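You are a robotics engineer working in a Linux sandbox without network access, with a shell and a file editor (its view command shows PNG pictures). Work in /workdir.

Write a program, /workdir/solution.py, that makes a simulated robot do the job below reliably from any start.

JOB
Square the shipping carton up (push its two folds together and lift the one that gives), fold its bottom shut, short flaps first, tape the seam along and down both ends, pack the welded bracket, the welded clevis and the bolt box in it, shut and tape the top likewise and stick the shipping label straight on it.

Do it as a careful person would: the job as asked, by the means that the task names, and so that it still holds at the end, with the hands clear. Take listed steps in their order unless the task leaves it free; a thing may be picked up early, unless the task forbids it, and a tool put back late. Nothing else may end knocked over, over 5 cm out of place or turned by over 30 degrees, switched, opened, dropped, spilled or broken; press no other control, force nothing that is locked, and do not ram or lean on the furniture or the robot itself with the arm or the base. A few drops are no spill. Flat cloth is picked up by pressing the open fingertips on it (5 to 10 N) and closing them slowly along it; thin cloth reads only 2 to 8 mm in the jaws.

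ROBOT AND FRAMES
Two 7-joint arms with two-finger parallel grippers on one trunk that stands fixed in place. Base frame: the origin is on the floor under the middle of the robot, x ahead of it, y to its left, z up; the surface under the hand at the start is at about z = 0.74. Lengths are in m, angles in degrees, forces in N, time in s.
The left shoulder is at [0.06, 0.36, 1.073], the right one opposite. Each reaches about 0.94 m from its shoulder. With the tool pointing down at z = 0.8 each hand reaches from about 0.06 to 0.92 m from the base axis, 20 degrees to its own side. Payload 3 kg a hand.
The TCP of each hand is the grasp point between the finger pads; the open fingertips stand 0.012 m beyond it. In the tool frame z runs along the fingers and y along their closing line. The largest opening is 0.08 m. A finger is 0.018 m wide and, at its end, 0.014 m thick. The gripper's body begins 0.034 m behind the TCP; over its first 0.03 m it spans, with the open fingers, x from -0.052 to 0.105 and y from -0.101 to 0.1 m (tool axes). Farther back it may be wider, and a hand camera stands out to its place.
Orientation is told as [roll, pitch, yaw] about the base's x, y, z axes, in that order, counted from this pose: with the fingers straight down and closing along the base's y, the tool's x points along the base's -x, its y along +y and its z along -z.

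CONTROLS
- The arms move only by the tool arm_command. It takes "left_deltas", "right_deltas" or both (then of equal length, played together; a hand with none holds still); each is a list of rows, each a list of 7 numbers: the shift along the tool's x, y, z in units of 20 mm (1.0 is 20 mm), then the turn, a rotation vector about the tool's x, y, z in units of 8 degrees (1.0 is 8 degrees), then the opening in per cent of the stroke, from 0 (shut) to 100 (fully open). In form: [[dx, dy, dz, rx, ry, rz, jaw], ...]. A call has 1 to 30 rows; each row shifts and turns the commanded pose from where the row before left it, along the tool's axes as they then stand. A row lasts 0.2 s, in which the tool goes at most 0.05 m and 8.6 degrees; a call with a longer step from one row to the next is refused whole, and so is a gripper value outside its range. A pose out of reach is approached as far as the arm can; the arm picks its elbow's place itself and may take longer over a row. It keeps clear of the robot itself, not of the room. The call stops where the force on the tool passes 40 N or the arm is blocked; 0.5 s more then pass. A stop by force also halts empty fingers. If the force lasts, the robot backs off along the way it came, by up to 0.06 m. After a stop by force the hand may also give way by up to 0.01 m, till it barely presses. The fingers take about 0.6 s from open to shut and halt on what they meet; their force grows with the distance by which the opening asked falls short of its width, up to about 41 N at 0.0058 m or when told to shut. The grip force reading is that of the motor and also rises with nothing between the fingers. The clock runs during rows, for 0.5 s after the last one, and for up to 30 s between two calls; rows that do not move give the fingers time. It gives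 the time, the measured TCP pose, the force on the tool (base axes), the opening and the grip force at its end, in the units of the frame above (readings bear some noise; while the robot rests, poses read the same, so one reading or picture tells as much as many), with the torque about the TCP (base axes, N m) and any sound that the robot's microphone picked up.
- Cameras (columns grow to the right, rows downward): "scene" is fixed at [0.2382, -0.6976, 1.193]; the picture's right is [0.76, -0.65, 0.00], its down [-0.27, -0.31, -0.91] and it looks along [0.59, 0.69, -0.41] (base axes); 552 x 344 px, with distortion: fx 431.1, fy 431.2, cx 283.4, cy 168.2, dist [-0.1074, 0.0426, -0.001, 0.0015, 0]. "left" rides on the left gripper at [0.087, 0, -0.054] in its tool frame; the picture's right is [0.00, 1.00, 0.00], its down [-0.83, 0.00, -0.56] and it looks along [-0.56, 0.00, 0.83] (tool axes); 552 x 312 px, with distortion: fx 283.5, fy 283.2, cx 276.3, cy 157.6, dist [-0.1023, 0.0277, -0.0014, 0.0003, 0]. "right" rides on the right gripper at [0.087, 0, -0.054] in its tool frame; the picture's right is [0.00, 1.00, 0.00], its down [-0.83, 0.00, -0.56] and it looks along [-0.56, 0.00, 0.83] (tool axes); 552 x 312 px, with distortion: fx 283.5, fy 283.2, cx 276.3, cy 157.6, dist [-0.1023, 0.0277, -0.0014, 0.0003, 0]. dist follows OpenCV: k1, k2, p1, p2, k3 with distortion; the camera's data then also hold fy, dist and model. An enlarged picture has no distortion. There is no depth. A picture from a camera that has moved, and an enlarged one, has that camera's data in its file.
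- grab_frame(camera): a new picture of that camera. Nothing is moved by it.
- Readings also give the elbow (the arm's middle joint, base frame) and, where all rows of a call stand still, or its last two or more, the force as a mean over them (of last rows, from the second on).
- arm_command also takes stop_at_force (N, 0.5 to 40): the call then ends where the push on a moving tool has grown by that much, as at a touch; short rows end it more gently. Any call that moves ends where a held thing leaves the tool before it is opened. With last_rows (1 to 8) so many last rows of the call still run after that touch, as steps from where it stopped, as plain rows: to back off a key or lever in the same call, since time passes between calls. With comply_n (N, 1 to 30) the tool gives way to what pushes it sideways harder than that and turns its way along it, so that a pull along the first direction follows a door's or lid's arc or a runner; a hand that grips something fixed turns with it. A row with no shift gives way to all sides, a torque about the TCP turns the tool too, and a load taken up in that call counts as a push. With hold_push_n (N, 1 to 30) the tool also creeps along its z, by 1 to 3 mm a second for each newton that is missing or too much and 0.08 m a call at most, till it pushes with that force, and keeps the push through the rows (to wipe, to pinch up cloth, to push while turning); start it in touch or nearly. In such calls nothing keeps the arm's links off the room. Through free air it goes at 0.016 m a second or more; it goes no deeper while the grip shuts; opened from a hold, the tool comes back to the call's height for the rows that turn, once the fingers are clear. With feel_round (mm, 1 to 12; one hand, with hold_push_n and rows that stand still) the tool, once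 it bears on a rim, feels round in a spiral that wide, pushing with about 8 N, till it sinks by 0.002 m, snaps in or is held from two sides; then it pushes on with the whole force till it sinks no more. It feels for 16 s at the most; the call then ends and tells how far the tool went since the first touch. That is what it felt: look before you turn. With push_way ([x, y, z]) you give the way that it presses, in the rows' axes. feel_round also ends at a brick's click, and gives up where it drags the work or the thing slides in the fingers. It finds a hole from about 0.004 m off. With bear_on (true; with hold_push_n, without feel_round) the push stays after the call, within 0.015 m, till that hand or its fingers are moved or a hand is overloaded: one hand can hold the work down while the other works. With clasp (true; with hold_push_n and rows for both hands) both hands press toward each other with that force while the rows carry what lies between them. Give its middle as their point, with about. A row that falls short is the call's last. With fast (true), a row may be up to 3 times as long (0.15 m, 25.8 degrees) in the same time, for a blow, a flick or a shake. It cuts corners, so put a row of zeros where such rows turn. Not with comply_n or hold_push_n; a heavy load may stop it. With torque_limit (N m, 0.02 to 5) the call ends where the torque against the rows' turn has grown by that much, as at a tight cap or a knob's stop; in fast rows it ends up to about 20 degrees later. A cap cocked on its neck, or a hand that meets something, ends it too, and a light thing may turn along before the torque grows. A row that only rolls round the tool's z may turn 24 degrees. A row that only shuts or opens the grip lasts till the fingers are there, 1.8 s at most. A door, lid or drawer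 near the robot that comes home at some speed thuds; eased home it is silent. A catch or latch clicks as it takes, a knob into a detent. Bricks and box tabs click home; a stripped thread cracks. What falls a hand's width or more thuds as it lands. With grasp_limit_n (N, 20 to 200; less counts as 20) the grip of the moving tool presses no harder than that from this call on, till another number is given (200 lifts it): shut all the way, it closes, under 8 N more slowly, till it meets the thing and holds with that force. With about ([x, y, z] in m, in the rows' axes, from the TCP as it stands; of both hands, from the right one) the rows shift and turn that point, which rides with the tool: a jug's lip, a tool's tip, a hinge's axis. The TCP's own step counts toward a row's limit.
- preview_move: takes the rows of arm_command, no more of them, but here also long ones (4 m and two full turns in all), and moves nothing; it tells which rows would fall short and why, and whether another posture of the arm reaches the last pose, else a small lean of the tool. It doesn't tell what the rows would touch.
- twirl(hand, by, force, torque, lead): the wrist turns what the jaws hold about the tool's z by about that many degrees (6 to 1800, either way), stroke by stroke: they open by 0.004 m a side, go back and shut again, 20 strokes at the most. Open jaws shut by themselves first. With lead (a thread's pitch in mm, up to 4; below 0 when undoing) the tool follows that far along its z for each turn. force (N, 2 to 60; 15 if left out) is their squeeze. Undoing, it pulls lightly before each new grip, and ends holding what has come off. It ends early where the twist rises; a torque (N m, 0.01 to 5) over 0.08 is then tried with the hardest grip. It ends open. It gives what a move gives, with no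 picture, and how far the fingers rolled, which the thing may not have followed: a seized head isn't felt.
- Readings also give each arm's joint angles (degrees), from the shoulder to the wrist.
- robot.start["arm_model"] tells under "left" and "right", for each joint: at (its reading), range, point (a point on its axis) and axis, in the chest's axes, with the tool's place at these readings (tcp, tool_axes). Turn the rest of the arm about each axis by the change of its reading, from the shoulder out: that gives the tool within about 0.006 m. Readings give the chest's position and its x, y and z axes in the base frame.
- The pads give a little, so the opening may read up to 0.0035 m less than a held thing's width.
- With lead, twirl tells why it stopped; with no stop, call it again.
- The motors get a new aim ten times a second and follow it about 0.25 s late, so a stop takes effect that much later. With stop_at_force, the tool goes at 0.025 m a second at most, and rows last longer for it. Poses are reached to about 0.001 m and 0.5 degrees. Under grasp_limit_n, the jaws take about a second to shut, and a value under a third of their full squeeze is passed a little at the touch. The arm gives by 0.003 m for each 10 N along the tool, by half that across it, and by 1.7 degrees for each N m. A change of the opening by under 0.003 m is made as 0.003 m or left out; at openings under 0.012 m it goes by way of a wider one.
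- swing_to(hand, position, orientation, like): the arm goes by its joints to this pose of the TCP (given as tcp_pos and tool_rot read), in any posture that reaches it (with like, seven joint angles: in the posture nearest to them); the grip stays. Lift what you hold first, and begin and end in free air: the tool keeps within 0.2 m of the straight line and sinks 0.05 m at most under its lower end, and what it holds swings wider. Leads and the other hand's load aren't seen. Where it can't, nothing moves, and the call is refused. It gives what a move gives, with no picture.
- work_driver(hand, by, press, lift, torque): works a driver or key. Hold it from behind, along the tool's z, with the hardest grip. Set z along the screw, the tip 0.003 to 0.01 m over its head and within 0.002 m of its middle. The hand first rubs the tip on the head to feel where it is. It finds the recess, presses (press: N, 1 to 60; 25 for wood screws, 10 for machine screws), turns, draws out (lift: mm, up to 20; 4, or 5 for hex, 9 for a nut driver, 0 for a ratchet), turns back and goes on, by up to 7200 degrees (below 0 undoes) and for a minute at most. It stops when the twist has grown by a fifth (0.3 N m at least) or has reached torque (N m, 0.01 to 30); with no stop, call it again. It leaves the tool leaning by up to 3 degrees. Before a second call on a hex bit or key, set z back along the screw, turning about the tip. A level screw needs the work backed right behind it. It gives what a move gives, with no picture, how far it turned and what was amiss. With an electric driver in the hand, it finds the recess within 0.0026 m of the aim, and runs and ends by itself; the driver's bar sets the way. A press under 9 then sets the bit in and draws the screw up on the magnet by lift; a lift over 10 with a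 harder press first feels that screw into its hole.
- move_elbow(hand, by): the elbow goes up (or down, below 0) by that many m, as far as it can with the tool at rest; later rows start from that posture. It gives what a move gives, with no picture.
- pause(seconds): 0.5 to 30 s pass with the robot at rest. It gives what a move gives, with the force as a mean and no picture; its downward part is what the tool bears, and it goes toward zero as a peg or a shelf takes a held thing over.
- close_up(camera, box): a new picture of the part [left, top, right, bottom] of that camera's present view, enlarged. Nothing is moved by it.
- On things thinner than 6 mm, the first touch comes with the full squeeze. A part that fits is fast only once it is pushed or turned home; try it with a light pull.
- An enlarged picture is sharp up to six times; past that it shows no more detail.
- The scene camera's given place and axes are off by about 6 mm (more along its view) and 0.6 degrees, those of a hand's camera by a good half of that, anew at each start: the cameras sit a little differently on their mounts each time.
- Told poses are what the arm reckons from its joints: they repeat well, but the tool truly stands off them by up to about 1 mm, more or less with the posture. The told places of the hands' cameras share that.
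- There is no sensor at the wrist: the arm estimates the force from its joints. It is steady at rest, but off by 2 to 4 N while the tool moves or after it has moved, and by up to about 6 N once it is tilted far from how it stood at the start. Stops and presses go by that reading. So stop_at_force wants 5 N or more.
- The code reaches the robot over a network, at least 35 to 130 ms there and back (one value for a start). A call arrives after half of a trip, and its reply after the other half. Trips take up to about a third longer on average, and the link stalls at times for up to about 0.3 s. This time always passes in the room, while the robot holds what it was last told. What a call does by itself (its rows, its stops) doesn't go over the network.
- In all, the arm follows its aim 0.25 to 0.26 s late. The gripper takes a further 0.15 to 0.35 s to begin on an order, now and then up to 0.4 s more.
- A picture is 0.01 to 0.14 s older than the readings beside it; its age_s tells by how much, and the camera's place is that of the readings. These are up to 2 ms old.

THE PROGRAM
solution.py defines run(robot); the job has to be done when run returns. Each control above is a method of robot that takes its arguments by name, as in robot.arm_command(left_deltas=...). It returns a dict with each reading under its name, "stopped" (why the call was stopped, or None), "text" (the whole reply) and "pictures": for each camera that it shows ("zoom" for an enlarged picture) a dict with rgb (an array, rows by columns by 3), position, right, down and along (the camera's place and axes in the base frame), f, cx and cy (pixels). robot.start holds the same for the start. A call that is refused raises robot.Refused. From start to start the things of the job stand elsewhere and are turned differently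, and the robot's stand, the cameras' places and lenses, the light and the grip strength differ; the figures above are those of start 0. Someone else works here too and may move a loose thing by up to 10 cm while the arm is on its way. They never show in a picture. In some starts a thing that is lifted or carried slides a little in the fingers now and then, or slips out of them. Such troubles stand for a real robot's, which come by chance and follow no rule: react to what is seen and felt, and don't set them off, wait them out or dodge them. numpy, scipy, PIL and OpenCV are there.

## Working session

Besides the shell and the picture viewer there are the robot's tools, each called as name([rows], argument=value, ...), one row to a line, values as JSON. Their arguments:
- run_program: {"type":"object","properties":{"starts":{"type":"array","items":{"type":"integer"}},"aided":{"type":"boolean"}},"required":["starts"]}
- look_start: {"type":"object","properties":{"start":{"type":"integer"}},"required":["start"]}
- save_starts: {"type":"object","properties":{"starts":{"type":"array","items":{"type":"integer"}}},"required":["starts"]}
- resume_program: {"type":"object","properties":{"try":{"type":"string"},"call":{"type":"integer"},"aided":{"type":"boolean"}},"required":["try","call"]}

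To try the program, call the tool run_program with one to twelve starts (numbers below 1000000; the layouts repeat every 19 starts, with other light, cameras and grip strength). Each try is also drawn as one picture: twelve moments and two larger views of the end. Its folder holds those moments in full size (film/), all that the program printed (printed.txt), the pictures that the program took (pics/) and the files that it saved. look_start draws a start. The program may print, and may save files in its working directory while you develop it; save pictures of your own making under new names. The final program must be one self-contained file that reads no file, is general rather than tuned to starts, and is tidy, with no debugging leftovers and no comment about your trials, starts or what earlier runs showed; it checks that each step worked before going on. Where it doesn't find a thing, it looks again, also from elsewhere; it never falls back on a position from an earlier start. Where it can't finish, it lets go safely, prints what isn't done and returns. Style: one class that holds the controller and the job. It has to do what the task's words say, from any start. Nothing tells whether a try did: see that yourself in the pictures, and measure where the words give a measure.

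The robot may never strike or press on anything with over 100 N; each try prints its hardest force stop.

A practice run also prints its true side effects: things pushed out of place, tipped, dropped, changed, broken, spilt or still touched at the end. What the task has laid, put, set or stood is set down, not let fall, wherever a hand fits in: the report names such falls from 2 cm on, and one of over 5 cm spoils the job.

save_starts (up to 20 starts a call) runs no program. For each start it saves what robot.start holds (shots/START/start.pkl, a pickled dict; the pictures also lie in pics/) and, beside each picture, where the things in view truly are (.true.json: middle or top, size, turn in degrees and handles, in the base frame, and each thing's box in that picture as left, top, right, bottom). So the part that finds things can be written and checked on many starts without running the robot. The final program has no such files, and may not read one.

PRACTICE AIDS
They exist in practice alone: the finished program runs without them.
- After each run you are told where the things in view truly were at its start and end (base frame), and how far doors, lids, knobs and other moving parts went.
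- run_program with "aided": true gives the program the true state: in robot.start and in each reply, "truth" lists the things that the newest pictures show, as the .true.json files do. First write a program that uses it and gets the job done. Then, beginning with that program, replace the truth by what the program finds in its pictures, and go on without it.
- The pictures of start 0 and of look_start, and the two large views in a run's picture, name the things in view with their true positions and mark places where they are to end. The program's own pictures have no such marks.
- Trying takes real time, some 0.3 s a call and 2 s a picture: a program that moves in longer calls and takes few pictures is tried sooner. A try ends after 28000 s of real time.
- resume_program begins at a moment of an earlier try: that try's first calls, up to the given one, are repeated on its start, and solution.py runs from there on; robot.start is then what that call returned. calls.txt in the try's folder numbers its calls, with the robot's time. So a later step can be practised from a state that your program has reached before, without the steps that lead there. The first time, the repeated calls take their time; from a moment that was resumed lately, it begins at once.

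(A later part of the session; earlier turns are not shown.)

View /workdir/out/a.png

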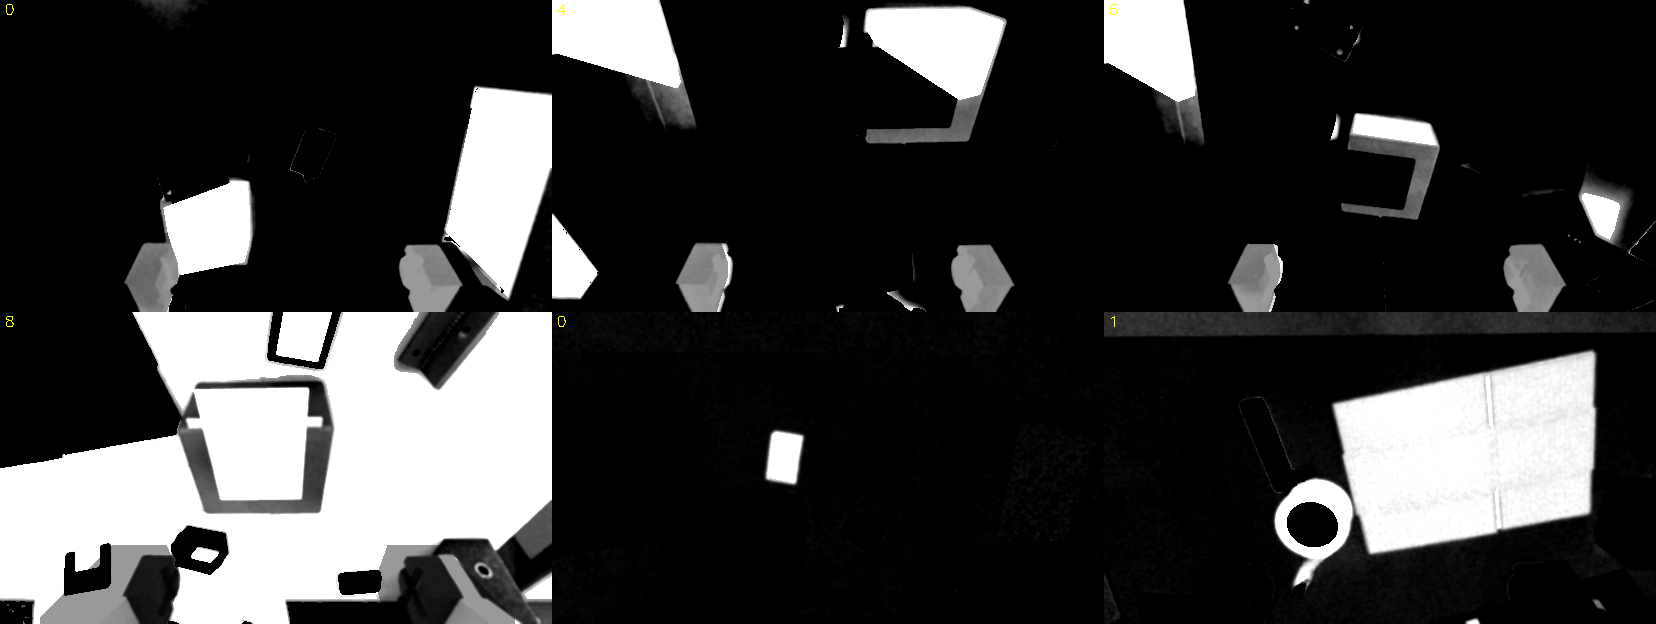

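```bash
cd /workdir; ls; ls src dev runs
```

```text
__pycache__
dev
out
pics
runs
shots
solution.py
src
start0
dev:
build.sh
col.py
coll.py
exp.py
eyetest.py
hook.py
kin.py
layouts.py
lib0.py
mk.sh
off.py
sheet.py
v.sh
vis.py

runs:
002_start0
003_start0
004_start0
005_start0
006_start0
007_start0
008_start0
009_start0
010_start0
011_start0
012_start0
013_start0
014_start0
015_start0
016_start0
017_start0
018_start0
018_start19
018_start38
019_start0
020_start0
021_start0
022_start0
023_start0
024_start0
025_start0
026_start0
027_start0
028_start0
029_start0
030_start0
031_start0
032_start0
033_start0
034_start0
035_start0
036_start0
037_start0
038_start0
039_start0
040_start0
041_start0
042_start0
043_start0
044_start0
045_start0
046_start0
048_start10
048_start12
048_start26
048_start5

src:
a_geometry.py
b_motion.py
c_vision.py
```

```bash
cd /workdir; cat src/a_geometry.py src/b_motion.py
```

```text
"""Makes up a shipping carton, packs it, seals it and labels it, with two arms and their hand cameras.

A pose is (position, rotation matrix) of a TCP in the base frame; lengths are in m, angles in degrees.
Things are found by fitting the outline of a few convex solids to a colour in the pictures.
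"""
import cv2
import numpy as np
from scipy.spatial.transform import Rotation

UP = np.array([0.0, 0.0, 1.0])
SIGN = {"left": 1, "right": -1}
OTHER = {"left": "right", "right": "left"}
TOOL_DOWN = np.diag([-1.0, 1.0, -1.0])
CAMERA_PLACE = np.array([0.087, 0.0, -0.054])
CAMERA_TILT = 34.0
TABLE = 0.74

# The carton: hinge lines, board, and the height of its middle on open flaps and on its shut bottom.
LENGTH, WIDTH, FLAP, BOARD = 0.22, 0.15, 0.075, 0.0035
SHORT_HINGE, LONG_HINGE = 0.047, 0.051
ON_FLAPS, ON_BOTTOM = TABLE + 0.126, TABLE + 0.052

# The tape gun: where it is gripped (its own frame), and its roller and blade from there (tool x, y).
GUN_GRIP = np.array([-0.053, -0.017, 0.029])
ROLLER, BLADE = np.array([-0.195, -0.0335]), np.array([-0.1845, -0.0085])

# The label is three stiff panels long; its first panel stands out over the feeder's front.
PANEL, LABEL_HEIGHT = 0.038, 0.075

# Colours as (log red/green, log blue/green) against the table's grey.
TINTS = {"card": (0.17, -0.25), "tape": (0.45, -0.72), "gun": (0.8, 0.0),
         "bracket": (-0.42, 0.52), "clevis": (0.16, -0.95), "bolt box": (-0.42, -0.28)}


def cos(degrees):
    return np.cos(np.radians(degrees))


def sin(degrees):
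    return np.sin(np.radians(degrees))


def way(azimuth):
    return np.array([cos(azimuth), sin(azimuth), 0.0])


def bearing(vector):
    return np.degrees(np.arctan2(vector[1], vector[0]))


def wrap(angle, period=360.0):
    return (angle + period / 2) % period - period / 2


def turn(axis, degrees):
    return Rotation.from_rotvec(axis * np.radians(degrees)).as_matrix()


def axes(x, z):
    return np.column_stack([x, np.cross(z, x), z])


def hand(azimuth, lean=0.0):
    """Fingers down with the camera toward azimuth; the wrist then leans toward the camera's side."""
    return turn(way(azimuth + 90), lean) @ axes(way(azimuth), -UP)


def touch(rotation, point, normal, finger=0, half_opening=0.04):
    """The pose whose fingertips (or the one finger +1 or -1) just meet a face with this outward normal."""
    x, y, _ = np.tanh(8 * rotation.T @ normal)
    tip = [-0.009 * x, finger * (half_opening + 0.007) - abs(finger) * 0.007 * y, 0.012]
    return point - rotation @ tip, rotation


def shifted(pose, vector):
    return pose[0] + vector, pose[1]


def raised(pose, height):
    return shifted(pose, UP * height)


def viewpoint(target, azimuth, tilt, distance):
    """The pose whose camera looks at target from that side, tilted that far from straight above."""
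    rotation = hand(azimuth, tilt - CAMERA_TILT)
    return target + distance * (way(azimuth) * sin(tilt) + UP * cos(tilt)) - rotation @ CAMERA_PLACE, rotation


def block(xs, ys, zs):
    return np.array([(x, y, z) for x in xs for y in ys for z in zs], float)


def disc(x, y, radius, zs):
    return np.array([(x + radius * cos(a), y + radius * sin(a), z) for a in range(0, 360, 20) for z in zs])


def placed(solids, place, height=TABLE):
    """The solids put at place = (x, y, heading, ...)."""
    rotation = turn(UP, place[2])
    return [solid @ rotation.T + [place[0], place[1], height] for solid in solids]


def carton_shape(shear, flaps, lower):
    """Walls and flaps about the carton's middle; flaps (far, left, near, right) and lower are turned inward."""
    end, side = way(0) * LENGTH / 2, way(shear) * WIDTH / 2
    corners = [end - side, end + side, side - end, -end - side, end - side]
    solids = []
    for k, (a, b) in enumerate(zip(corners, corners[1:])):
        length, hinge = np.linalg.norm(b - a), (SHORT_HINGE, LONG_HINGE)[k % 2]
        along = (b - a) / length
        out = np.cross(along, UP)
        solids.append(a + block((0, length), (0, BOARD), (-hinge, hinge)) @ [along, out, UP])
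        flap = block((0.003, length - 0.003), (-BOARD / 2, BOARD / 2), (0, FLAP))
        for up, angle in ((UP, flaps[k]), (-UP, lower)):
            frame = [along, out * cos(angle) + up * sin(angle), up * cos(angle) - out * sin(angle)]
            solids.append(a + up * hinge + out * BOARD / 2 + flap @ frame)
    return solids


def lying_carton(place):
    """The carton on a long wall; place is (x, y, heading, shear), and a shear of 2 degrees is flat."""
    solids = [solid @ turn(way(0), 90).T for solid in carton_shape(place[3], (0, 0, 0, 0), 0)]
    return placed(solids, place, TABLE + BOARD + WIDTH / 2 * sin(place[3]))


def lug(ys):
    outline = [(-0.022, 0.008), (0.022, 0.008)] + [(0.012 * cos(a), 0.027 + 0.012 * sin(a)) for a in range(20, 161, 35)]
    return np.array([(x, y, z) for x, z in outline for y in ys])


SHAPES = {
    "bracket": [block((-0.04, 0.04), (-0.025, 0.025), (0, 0.006)), block((-0.04, 0.04), (-0.003, 0.003), (0, 0.038))],
    "clevis": [block((-0.033, 0.033), (-0.024, 0.024), (0, 0.008)), lug((-0.014, -0.008)), lug((0.008, 0.014))],
    "bolt box": [block((-0.035, 0.035), (-0.0225, 0.0225), (0, 0.032))],
    "gun": [block((-0.153, -0.029), (-0.028, -0.006), (0.012, 0.046)), disc(0.035, 0.009, 0.037, (0.054, 0.056))],
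    "feeder": [block((-0.058, 0.058), (-0.059, 0.059), (0, LABEL_HEIGHT - 0.002))],
    "label": [block((-1.5 * PANEL, 1.5 * PANEL), (-PANEL, PANEL), (0, 0.0003))],
}


def hand_shape(opening):
    """Two fingers, body, camera, the box opposite the camera, and wrist, in the tool frame."""
    half = opening / 2
    fingers = [np.vstack([block((-0.009, 0.009), (s * half, s * (half + 0.014)), [0.012]),
                          block((-0.011, 0.011), (s * half, s * (half + 0.028)), [-0.034])]) for s in (1, -1)]
    return fingers + [block((-0.022, 0.022), (-0.101, 0.101), (-0.105, -0.034)),
                      block((0.07, 0.105), (-0.014, 0.014), (-0.072, -0.036)),
                      block((-0.052, -0.02), (-0.022, 0.022), (-0.08, -0.042)),
                      disc(0, 0, 0.055, (-0.26, -0.105))]


class Packer:
    """The controller and the job."""

    def __init__(self, robot):
        self.robot = robot
        self.state = robot.start
        self.aim = {side: self.pose(side) for side in SIGN}
        self.jaw = {side: 100.0 for side in SIGN}
        self.mount = {side: np.zeros(6) for side in SIGN}
        self.grey = {}
        self.front_edge, self.left_edge = 0.5, 0.62
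        self.places = {}

    # ------------------------------------------------------------------ moving

    def pose(self, side):
        rotation = Rotation.from_euler("xyz", self.state[side + "_tool_rot"], degrees=True).as_matrix()
        return np.array(self.state[side + "_tcp_pos"]), rotation @ TOOL_DOWN

    def force(self, side):
        return np.array(self.state[side + "_force"])

    def move(self, routes, step=0.045, **options):
        """Plays each hand's poses together, in rows of at most step; True if a touch that was asked for ended it."""
        rows = {side: [] for side in routes}
        for poses in zip(*routes.values()):
            legs = {}
            for side, (position, rotation) in zip(routes, poses):
                start, facing = self.aim[side]
                legs[side] = position - start, Rotation.from_matrix(facing.T @ rotation).as_rotvec(), facing
                self.aim[side] = position, rotation
            count = int(np.ceil(max(max(np.linalg.norm(shift) / step, np.linalg.norm(spin) / np.radians(8.4), 0.5)
                                    for shift, spin, _ in legs.values()) - 1e-6))
            for side, (shift, spin, facing) in legs.items():
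                for i in range(count):
                    local = (facing @ Rotation.from_rotvec(spin * i / count).as_matrix()).T @ shift
                    rows[side].append([*(local / count / 0.02).tolist(), *(np.degrees(spin) / count / 8).tolist(),
                                       float(self.jaw[side])])
        for first in range(0, max(map(len, rows.values())), 30):
            self.state = self.robot.arm_command(**{side + "_deltas": rows[side][first:first + 30] for side in rows}, **options)
            if self.state["stopped"] or "out of reach" in self.state["text"]:
                short = max(np.linalg.norm(self.pose(side)[0] - self.aim[side][0]) for side in routes)
                self.aim.update({side: self.pose(side) for side in routes})
                if self.state["stopped"] and "stop_at_force" in options:
                    return True
                if self.state["stopped"] or short > 0.01:
                    raise RuntimeError(self.state["stopped"] or "a pose is out of reach")
        return False

    def go(self, side, *poses, jaw=None, **options):
        if jaw is not None:
            self.jaw[side] = jaw
        return self.move({side: poses}, **options)

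    def go_both(self, *pairs, jaw=None, **options):
        if jaw is not None:
            self.jaw = dict.fromkeys(SIGN, jaw)
        return self.move(dict(zip(SIGN, zip(*pairs))), **options)

    def shift(self, side, vector, **options):
        return self.go(side, shifted(self.aim[side], vector), **options)

    def grip(self, side, jaw):
        self.go(side, self.aim[side], jaw=jaw)
        return self.state[side + "_width"]

    @staticmethod
    def wrist_angle(side, rotation):
        """The camera's azimuth, counted on within the range that this wrist turns through."""
        middle = 180 - 55 * SIGN[side]
        return middle + wrap(bearing(rotation[:, 0]) - middle)

    def reaches(self, side, pose, margin=0.0):
        arm = pose[0] - 0.207 * pose[1][:, 2] - [0.06, 0.36 * SIGN[side], 1.073]
        twist = self.wrist_angle(side, pose[1]) - bearing(arm) - (180 - 45 * SIGN[side])
        return np.linalg.norm(arm) < 0.785 - margin and abs(twist) < 145

    def travel(self, goals, height=1.05, **options):
        """Up to a free height, across while the wrist turns the way it can, and on to each goal."""
        routes = {}
        for side, goal in goals.items():
            start = self.aim[side]
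            first, last = (raised(pose, max(0.0, height - pose[0][2])) for pose in (start, goal))
            begin, end = self.wrist_angle(side, start[1]), self.wrist_angle(side, goal[1])
            spin = Rotation.from_matrix(turn(UP, begin - end) @ goal[1] @ start[1].T).as_rotvec()
            across = [(first[0] + (last[0] - first[0]) * t,
                       turn(UP, (end - begin) * t) @ Rotation.from_rotvec(spin * t).as_matrix() @ start[1]) for t in (0.5, 1)]
            routes[side] = [first, *across, goal]
        self.move(routes, **options)

    def rest(self, *sides):
        """Takes the hands out of the way and their elbows back up."""
        spots = {side: (np.array([0.5, 0.42 * SIGN[side], 1.07]), hand(180)) for side in sides}
        self.travel(spots)
        for side in sides:
            if abs(self.state[side + "_joint angles"][2]) > 25:
                self.state = self.robot.swing_to(hand=side, position=spots[side][0].tolist(), orientation=[0.0, 0.0, 0.0],
                                                 like=[-8.0, -15.0, 0.0, 135.0, 0.0, 60.0, -8.0])
                self.aim[side] = self.pose(side)

    def press(self, side, pose, force):
        """Sinks from a pose that is in touch till the hand presses down with about this force."""
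        depth = 0.0
        for _ in range(3):
            missing = force - self.force(side)[2]
            if abs(missing) < 2:
                break
            depth = np.clip(depth + missing / 2400, -0.012, 0.014)
            self.go(side, raised(pose, -depth), step=0.003)

    def view_pose(self, side, target, azimuth, tilt, distance):
        """A viewpoint on target; where it is too far for the arm, a more slanting one from nearer the shoulder."""
        toward = azimuth + wrap(bearing([0.06, 0.36 * SIGN[side]] - target[:2]) - azimuth)
        for share in np.arange(0, 1.01, 0.05):
            pose = viewpoint(target, azimuth + (toward - azimuth) * share, tilt + 35 * share, distance + 0.15 * share)
            if self.reaches(side, pose, 0.01):
                break
        return pose

    def look(self, height=1.05, **wishes):
        """Views for each hand's (target, azimuth, tilt, distance)."""
        self.travel({side: self.view_pose(side, *wish) for side, wish in wishes.items()}, height)
        return [self.shoot(side) for side in wishes]
```

```bash
cd /workdir; cat src/c_vision.py; cat dev/build.sh dev/hook.py dev/exp.py dev/off.py
```

```text
    # ------------------------------------------------------------------ seeing

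    def shoot(self, side):
        """A new picture of that hand's camera: undistorted, as tint and light, with the hands masked out."""
        picture = self.robot.grab_frame(camera=side)["pictures"][side]
        lens = np.array([[picture["f"], 0, picture["cx"]], [0, picture.get("fy", picture["f"]), picture["cy"]], [0, 0, 1]])
        rgb = cv2.undistort(np.asarray(picture["rgb"], np.float32), lens, np.array(picture.get("dist", [0.0] * 5)))
        rgb = cv2.GaussianBlur(rgb, (0, 0), 0.8) + 4
        light = rgb[..., 1]
        tint = np.log(rgb[..., ::2] / light[..., None])
        if side not in self.grey:
            table = (light > np.median(light)) & (np.abs(tint - [0.03, -0.07]).max(axis=2) < 0.16)
            self.grey[side] = np.median(tint[table], axis=0), np.median(light[table])
        view = {"side": side, "lens": lens, "origin": np.array(picture["position"]),
                "axes": np.column_stack([picture["right"], picture["down"], picture["along"]]),
                "tint": tint - self.grey[side][0], "light": light / self.grey[side][1]}
        hands = []
        for each in SIGN:
            position, rotation = self.pose(each)
            solids = hand_shape(self.state[each + "_width"])[:2 if each == side else None]
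            hands += [solid @ rotation.T + position for solid in solids]
        view["open"] = cv2.dilate(self.paint(view, hands), np.ones((13, 13))) == 0
        return view

    def camera(self, view, mount=None):
        """The true place and axes of a view's camera; mount is its shift and turn on the hand."""
        mount = self.mount[view["side"]] if mount is None else mount
        return view["origin"] + view["axes"] @ mount[:3], view["axes"] @ Rotation.from_rotvec(mount[3:]).as_matrix()

    def project(self, view, points, mount=None):
        origin, frame = self.camera(view, mount)
        local = (points - origin) @ frame @ view["lens"].T
        return local[..., :2] / np.maximum(local[..., 2:], 0.02)

    def ground(self, view, pixel, height):
        """The point at that height which shows in this pixel."""
        origin, frame = self.camera(view)
        ray = frame @ np.linalg.solve(view["lens"], [pixel[0], pixel[1], 1.0])
        return origin + ray * (height - origin[2]) / min(ray[2], -1e-3)

    def paint(self, view, solids):
        """The pixels that the solids cover."""
        canvas = np.zeros(view["light"].shape, np.uint8)
        origin, frame = self.camera(view)
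        for solid in solids:
            if ((solid - origin) @ frame[:, 2]).min() > 0.005:
                hull = cv2.convexHull((self.project(view, solid) * 8).astype(np.int32))
                cv2.fillConvexPoly(canvas, hull, 1, shift=3)
        return canvas

    def sample(self, view, image, points):
        """The image's values at these points of the room; nan where they are out of sight."""
        pixels = self.project(view, points).astype(np.float32).reshape(-1, points.shape[-2], 2)
        image = np.where(view["open"], image, np.nan).astype(np.float32)
        return cv2.remap(image, pixels, None, cv2.INTER_LINEAR, borderValue=np.nan).reshape(points.shape[:-1])

    def colour(self, view, name):
        """How much each pixel looks like the named thing, from 0 to 1."""
        if name not in view:
            tint, light = view["tint"], view["light"]
            plain = np.linalg.norm(tint, axis=2)
            if name == "feeder":
                share = (0.62 - light) / 0.35 * (plain < 0.42) * (tint[..., 1] > -0.08)
            elif name == "label":
                share = (light - 0.2) / 0.6 * (tint[..., 1] > -0.13)
            else:
                r, b = TINTS[name]
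                size = np.hypot(r, b)
                along, aside = tint @ [r / size, b / size], tint @ [b / size, -r / size]
                share = along / size * (np.abs(aside) < 0.08 + 0.25 * along)
            share = np.clip(share, 0, 1).astype(np.float32)
            if name not in ("card", "tape"):
                inside = np.zeros(share.shape, np.uint8)
                for outline in self.blobs(share * view["open"]):
                    cv2.fillPoly(inside, [cv2.convexHull(outline) if name in ("bolt box", "feeder") else outline], 1)
                share = np.maximum(share, cv2.erode(inside, np.ones((5, 5))))
            view[name] = share
        return view[name]

    @staticmethod
    def blobs(share):
        outlines = cv2.findContours((share > 0.5).astype(np.uint8), cv2.RETR_EXTERNAL, cv2.CHAIN_APPROX_SIMPLE)[0]
        return sorted((o for o in outlines if cv2.contourArea(o) > 80), key=cv2.contourArea, reverse=True)

    def cover(self, views, name, solids):
        """Pixels of the solids that show the colour, less those that don't."""
        return sum(((2 * self.colour(view, name) - 1) * view["open"])[self.paint(view, solids) > 0].sum() for view in views)

    @staticmethod
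    def silhouette(pixels, sizes):
        """Points along the outer outline of projected solids, as weights on their corners, with outward normals."""
        hulls = []
        for start, size in zip(np.cumsum([0] + sizes), sizes):
            first = start + cv2.convexHull(pixels[start:start + size].astype(np.float32), returnPoints=False).ravel()
            second = np.roll(first, -1)
            step = pixels[second] - pixels[first]
            length = np.linalg.norm(step, axis=1) + 1e-9
            normal = step[:, ::-1] * [1, -1] / length[:, None]
            hulls.append((first, second, length, normal))
        first, second, length, normal = (np.concatenate(part) for part in zip(*hulls))
        counts = np.minimum(np.round(length / 4), 150).astype(int)
        edge = np.repeat(np.arange(len(first)), counts)
        share = (np.arange(len(edge)) - np.repeat(np.cumsum(counts) - counts, counts) + 0.5) / counts[edge]
        weights = np.zeros((len(edge), len(pixels)))
        weights[np.arange(len(edge)), first[edge]] = 1 - share
        weights[np.arange(len(edge)), second[edge]] = share
        beyond = weights @ pixels + 0.4 * normal[edge]
        outer = np.ones(len(edge), bool)
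        for corners, _, _, normals in hulls:
            outer &= (beyond @ normals.T - (pixels[corners] * normals).sum(axis=1)).max(axis=1) > 0
        return weights[outer], normal[edge][outer]

    def edges(self, view, name, points, normals, reach):
        """For each outline point: is it in sight, how far out the colour ends, and how clear that edge is."""
        offsets = np.arange(-reach - 3, reach + 4)
        grid = (points[:, None] + normals[:, None] * offsets[:, None]).astype(np.float32)
        profile = cv2.remap(self.colour(view, name), grid, None, cv2.INTER_LINEAR)
        free = cv2.remap(view["open"].astype(np.float32), grid, None, cv2.INTER_NEAREST)
        windows = np.lib.stride_tricks.sliding_window_view(profile, 7, axis=1)
        fall = windows @ [0.2, 0.4, 0.4, 0, -0.4, -0.4, -0.2] * free[:, :-6] * free[:, 6:]
        best = (fall * np.exp(-0.5 * (offsets[3:-3] / reach) ** 2)).argmax(axis=1)
        rows = np.arange(len(points))
        window = windows[rows, best]
        high, low = window[:, :3].max(axis=1), window[:, 4:].min(axis=1)
        fine = np.clip((window[:, 1:6] - low[:, None]) / (high - low + 1e-3)[:, None], 0, 1).sum(axis=1) - 2.5
        return free[:, reach] * free[:, reach + 6] > 0, best - reach + fine, fall[rows, best]

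    def fit(self, views, name, model, guess, spread, calibrate=False):
        """The model's values that lay its outline on the colour's edges, and the share of the outline that matches."""
        count = len(guess)
        if calibrate:
            guess, spread = [*guess, *np.zeros(12)], [*spread, *np.tile([0.004] * 3 + [0.006] * 3, 2)]
        guess, spread = np.array(guess, float), np.array(spread, float)
        values, match = guess.copy(), 0.0
        for reach in (20, 12, 8, 5, 3, 3):
            trials = values + np.vstack([0 * spread, np.diag(spread) * 0.01])
            shapes = [model(trial[:count]) for trial in trials]
            matrix, target, seen, hits = [np.eye(len(values))], [(guess - values) / spread], 0, 0
            for view in views:
                at = count + 6 * (view["side"] == "right")
                pixels = np.array([self.project(view, np.vstack(shape), trial[at:at + 6] if calibrate else None)
                                   for shape, trial in zip(shapes, trials)])
                weights, normals = self.silhouette(pixels[0], [len(solid) for solid in shapes[0]])
                if not len(weights):
                    continue
                visible, miss, clear = self.edges(view, name, weights @ pixels[0], normals, reach)
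                good = visible & (clear > 0.35)
                trust = 0.4 * good / np.sqrt(1 + (3 * miss / reach) ** 2)
                slopes = ((weights @ (pixels[1:] - pixels[0])) * normals).sum(axis=2).T / 0.01
                matrix.append(slopes * trust[:, None])
                target.append(miss * trust)
                seen, hits = seen + visible.sum(), hits + (good & (np.abs(miss) < 2)).sum()
            values = values + spread * np.linalg.lstsq(np.vstack(matrix), np.concatenate(target), rcond=None)[0]
            match = hits / max(seen, 25)
        return values, match

    def search(self, views, name, model, guesses, spread, keep=3):
        """Fits the few guesses that cover the colour best; gives the best fit."""
        guesses = sorted(guesses, key=lambda guess: -self.cover(views, name, model(guess)))[:keep]
        fits = [self.fit(views, name, model, guess, spread) for guess in guesses]
        return max(fits, key=lambda found: found[1], default=(None, 0.0))

    def spots(self, views, name, height):
        """Where the colour's larger blobs lie on the work top."""
        found = []
        for view in views:
            for outline in self.blobs(self.colour(view, name) * view["open"])[:6]:
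                moments = cv2.moments(outline)
                point = self.ground(view, (moments["m10"] / moments["m00"], moments["m01"] / moments["m00"]), height)
                if 0.45 < point[0] < 1.0 and -0.9 < point[1] < self.left_edge + 0.02:
                    found.append(point)
        return found

    def spot(self, views, name):
        """The place (x, y, heading) of a part, the gun or the feeder in these views, or None."""
        middle, headings = {"gun": ((0.035, 0.009, 0.056), range(-60, 91, 10)),
                            "feeder": ((0, 0, 0.05), range(-40, 41, 20))}.get(name, ((0, 0, 0.018), range(0, 180, 15)))
        guesses = [(*(point - turn(UP, heading) @ middle)[:2], heading)
                   for point in self.spots(views, name, TABLE + middle[2]) for heading in headings]
        place, match = self.search(views, name, lambda p: placed(SHAPES[name], p), guesses, (0.03, 0.03, 20))
        return place if match > 0.5 else None

    def spot_flat(self, views):
        """The place of the flat carton in these views, or None."""
        guesses = [(point[0], point[1] + shift, heading, 2.0) for point in self.spots(views, "card", TABLE + 0.01)
                   for heading in range(-135, -44, 10) for shift in (-0.04, 0, 0.04)]
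        place, match = self.search(views, "card", lying_carton, guesses, (0.05, 0.05, 15, 0.05))
        return place if match > 0.55 else None

    def table_edge(self, views, inward, offsets, stretch):
        """The offset along inward of the straight line, beside the given stretch, where the bright top begins."""
        lines = offsets[:, None, None] * inward + stretch[:, None] * np.abs(np.cross(UP, inward)) + UP * TABLE
        steps = np.hstack([np.log(self.sample(view, view["light"], lines + inward * 0.007)
                                  / self.sample(view, view["light"], lines - inward * 0.007)) for view in views])
        rise = np.clip(np.nan_to_num(steps), -0.25, 0.25).sum(axis=1) / (np.isfinite(steps).sum(axis=1) + 10)
        rise = np.convolve(rise, np.hanning(9), "same")
        return offsets[rise.argmax()]

#!/bin/bash
# build.sh [final] ; dev builds read the experiment (def exp) from dev/exp.py
cd /workdir; cat src/[a-z]_*.py > solution.py
[ "$1" = final ] || cat dev/hook.py dev/exp.py >> solution.py
python3 -m py_compile solution.py


# ======== development hook (not part of the final program)
import pickle, sys, json, os, traceback, time
np.set_printoptions(precision=4, suppress=True, linewidth=200)
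LOG = open('log.txt', 'w')
def log(*a): print(*a, file=LOG, flush=True)
def f1(v, n=1, k=1): return ','.join(f'{x*k:.{n}f}' for x in v)
class Proxy:
    def __init__(s, robot, n=0):
        s.r = robot; s.start = robot.start; s.Refused = robot.Refused; s.n = n; s.truth = {}; s.shots = []; s.job = None
    def __getattr__(s, name):
        def call(**k):
            st = [f.name for f in traceback.extract_stack()[:-1] if f.name not in ('run', 'move', 'go', 'go_both', 'shift', '<module>', '<listcomp>', '<dictcomp>', '<lambda>', 'wrapped', 'attempt', 'exp')]
            try: r = getattr(s.r, name)(**k)
            except s.Refused as e: log('REFUSED', name, e); raise
            s.n += 1
            if name == 'grab_frame':
                s.truth = {t['name']: t for t in r.get('truth', [])}
                s.shots.append((s.n, k['camera'], {a: b for a, b in s.job.state.items() if a not in ('pictures', 'text', 'arm_model', 'truth')}, r['pictures'][k['camera']], s.truth, st[-3:]))
                log(f"#{s.n} pic{len(s.shots)-1} {k['camera']}")
            else:
                notes = [l[:170] for l in r['text'].split('\n') if not l.startswith(('left_', 'right_', 'time_s', 'chest', 'left joints', 'right joints', 'stops so far')) and l.strip()]
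                out = f"#{s.n} {r['time_s']:.0f} {'/'.join(st[-2:])}"
                for h in SIGN:
                    if h + '_deltas' in k or k.get('hand') == h:
                        out += f" {h[0].upper()} {f1(r[h+'_tcp_pos'],0,1e3)} F{f1(r[h+'_force'],0)} w{r[h+'_width']*1e3:.1f} q{f1(r[h+'_joint angles'],0)}"
                log(out, *(['!!', *notes] if notes else []))
            return r
        return call
    def save(s):
        sh = [(n, c, st, {**p, 'rgb': cv2.imencode('.png', p['rgb'])[1]}, t, w) for n, c, st, p, t, w in s.shots]
        pickle.dump({'shots': sh, 'grey': s.job.grey, 'mount': s.job.mount}, open('shots.pkl', 'wb'))
NAMES = {'bracket': 'welded bracket', 'clevis': 'welded clevis', 'bolt box': 'bolt box', 'feeder': 'label feeder', 'gun': 'red tape gun', 'label': 'shipping label'}
def run(robot):
    cfg = json.load(open('/workdir/out/cfg.json'))
    saved = pickle.load(open(cfg['state'], 'rb')) if cfg.get('state') else None
    px = Proxy(robot, saved['n'] if saved else 0); job = Packer(px); px.job = job
    if saved: job.__dict__.update(saved['vars'])
    try: exp(job, px, cfg)
    except Exception: log(traceback.format_exc()); print(traceback.format_exc())
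    finally: px.save()
def exp(j, px, cfg):
    P=lambda x,y,z=TABLE: np.array([x,y,z])
    V=j.look(left=(P(.7,.12),180,18,.45),right=(P(.72,-.4),180,18,.45))
    f=j.spot_flat(V[1:]); c=P(*f[:2]); g=j.spot(V[1:],'gun'); log(f,g); g=P(.75,c[1]-.31) if g is None else P(*g[:2])
    j.look(left=(c+[0,.12,0],130,35,.42),right=(c+[0,-.06,0],235,25,.36))
    j.look(left=(c+[0,.15,0],90,35,.40),right=(c+[0,-.08,0],290,30,.36))
    j.look(left=(c+[.08,.3,.05],90,25,.35),right=(g+[-.02,0,.03],270,20,.26))
    j.look(left=(c+[.08,.3,.07],180,45,.25),right=(g+[-.03,0,.03],190,15,.22))
    j.look(left=(P(.68,c[1]+.35),220,20,.25),right=(g+[-.03,0,.03],140,45,.22))
    j.rest('left','right')
"""offline replay of a run's pictures: j,V,S=load(dir)"""
import sys,pickle,time,glob; sys.path.insert(0,'/workdir/dev')
from PIL import Image
exec(''.join(open(f).read() for f in sorted(glob.glob('/workdir/src/[a-z]_*.py'))))
np.set_printoptions(precision=4,suppress=True,linewidth=200)
NAMES = {'bracket': 'welded bracket', 'clevis': 'welded clevis', 'bolt box': 'bolt box', 'feeder': 'label feeder', 'gun': 'red tape gun', 'label': 'shipping label'}
class Fake:
    def grab_frame(s,camera): return {'pictures':{camera:s.pic}}
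def load(d,only=None):
    d=glob.glob(f'/workdir/runs/{d}*')[0]; D=pickle.load(open(d+'/shots.pkl','rb')); r=Fake(); r.start=D['shots'][0][2]; j=Packer(r); j.mount=D['mount']; j.grey=dict(D['grey']); V=[]
    for i,(n,c,st,p,t,w) in enumerate(D['shots']):
        if only is not None and i not in only: V.append(None); continue
        r.pic={**p,'rgb':cv2.imdecode(p['rgb'],1)}; j.state=st; v=j.shoot(c); v['truth']=t; v['where']=w; v['n']=n
        v['rgb']=cv2.undistort(r.pic['rgb'],v['lens'],np.array(p['dist'])); V.append(v)
    return j,V
def overlay(j,v,groups=(),S=1.5,text='',mask=None):
    im=v['rgb'] if mask is None else np.dstack([(j.colour(v,mask)*255).astype(np.uint8)]*3)
    im=cv2.resize(im,None,fx=S,fy=S,interpolation=cv2.INTER_CUBIC)
    for sol in groups:
        px=j.project(v,np.vstack(sol)); w,n=j.silhouette(px,[len(s) for s in sol])
        for q in (w@px+.5)*S-.5:
            if abs(q).max()<5000: cv2.circle(im,(int(q[0]*8),int(q[1]*8)),6,(255,0,255),-1,cv2.LINE_AA,3)
    h=cv2.resize((~v['open']).astype(np.uint8),None,fx=S,fy=S)>0; im[h]=im[h]*.6
    cv2.putText(im,str(text),(4,14),0,.5,(255,255,0)); return im
def sheet(ims,cols=2):
    ims=list(ims)+[ims[0]*0]*(-len(ims)%cols); Image.fromarray(np.vstack([np.hstack(ims[i:i+cols]) for i in range(0,len(ims),cols)])).save('/workdir/out/a.png')
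def alltruth(V):
    T={}
    for v in V:
        if v: T.update(v['truth'])
    return T
```

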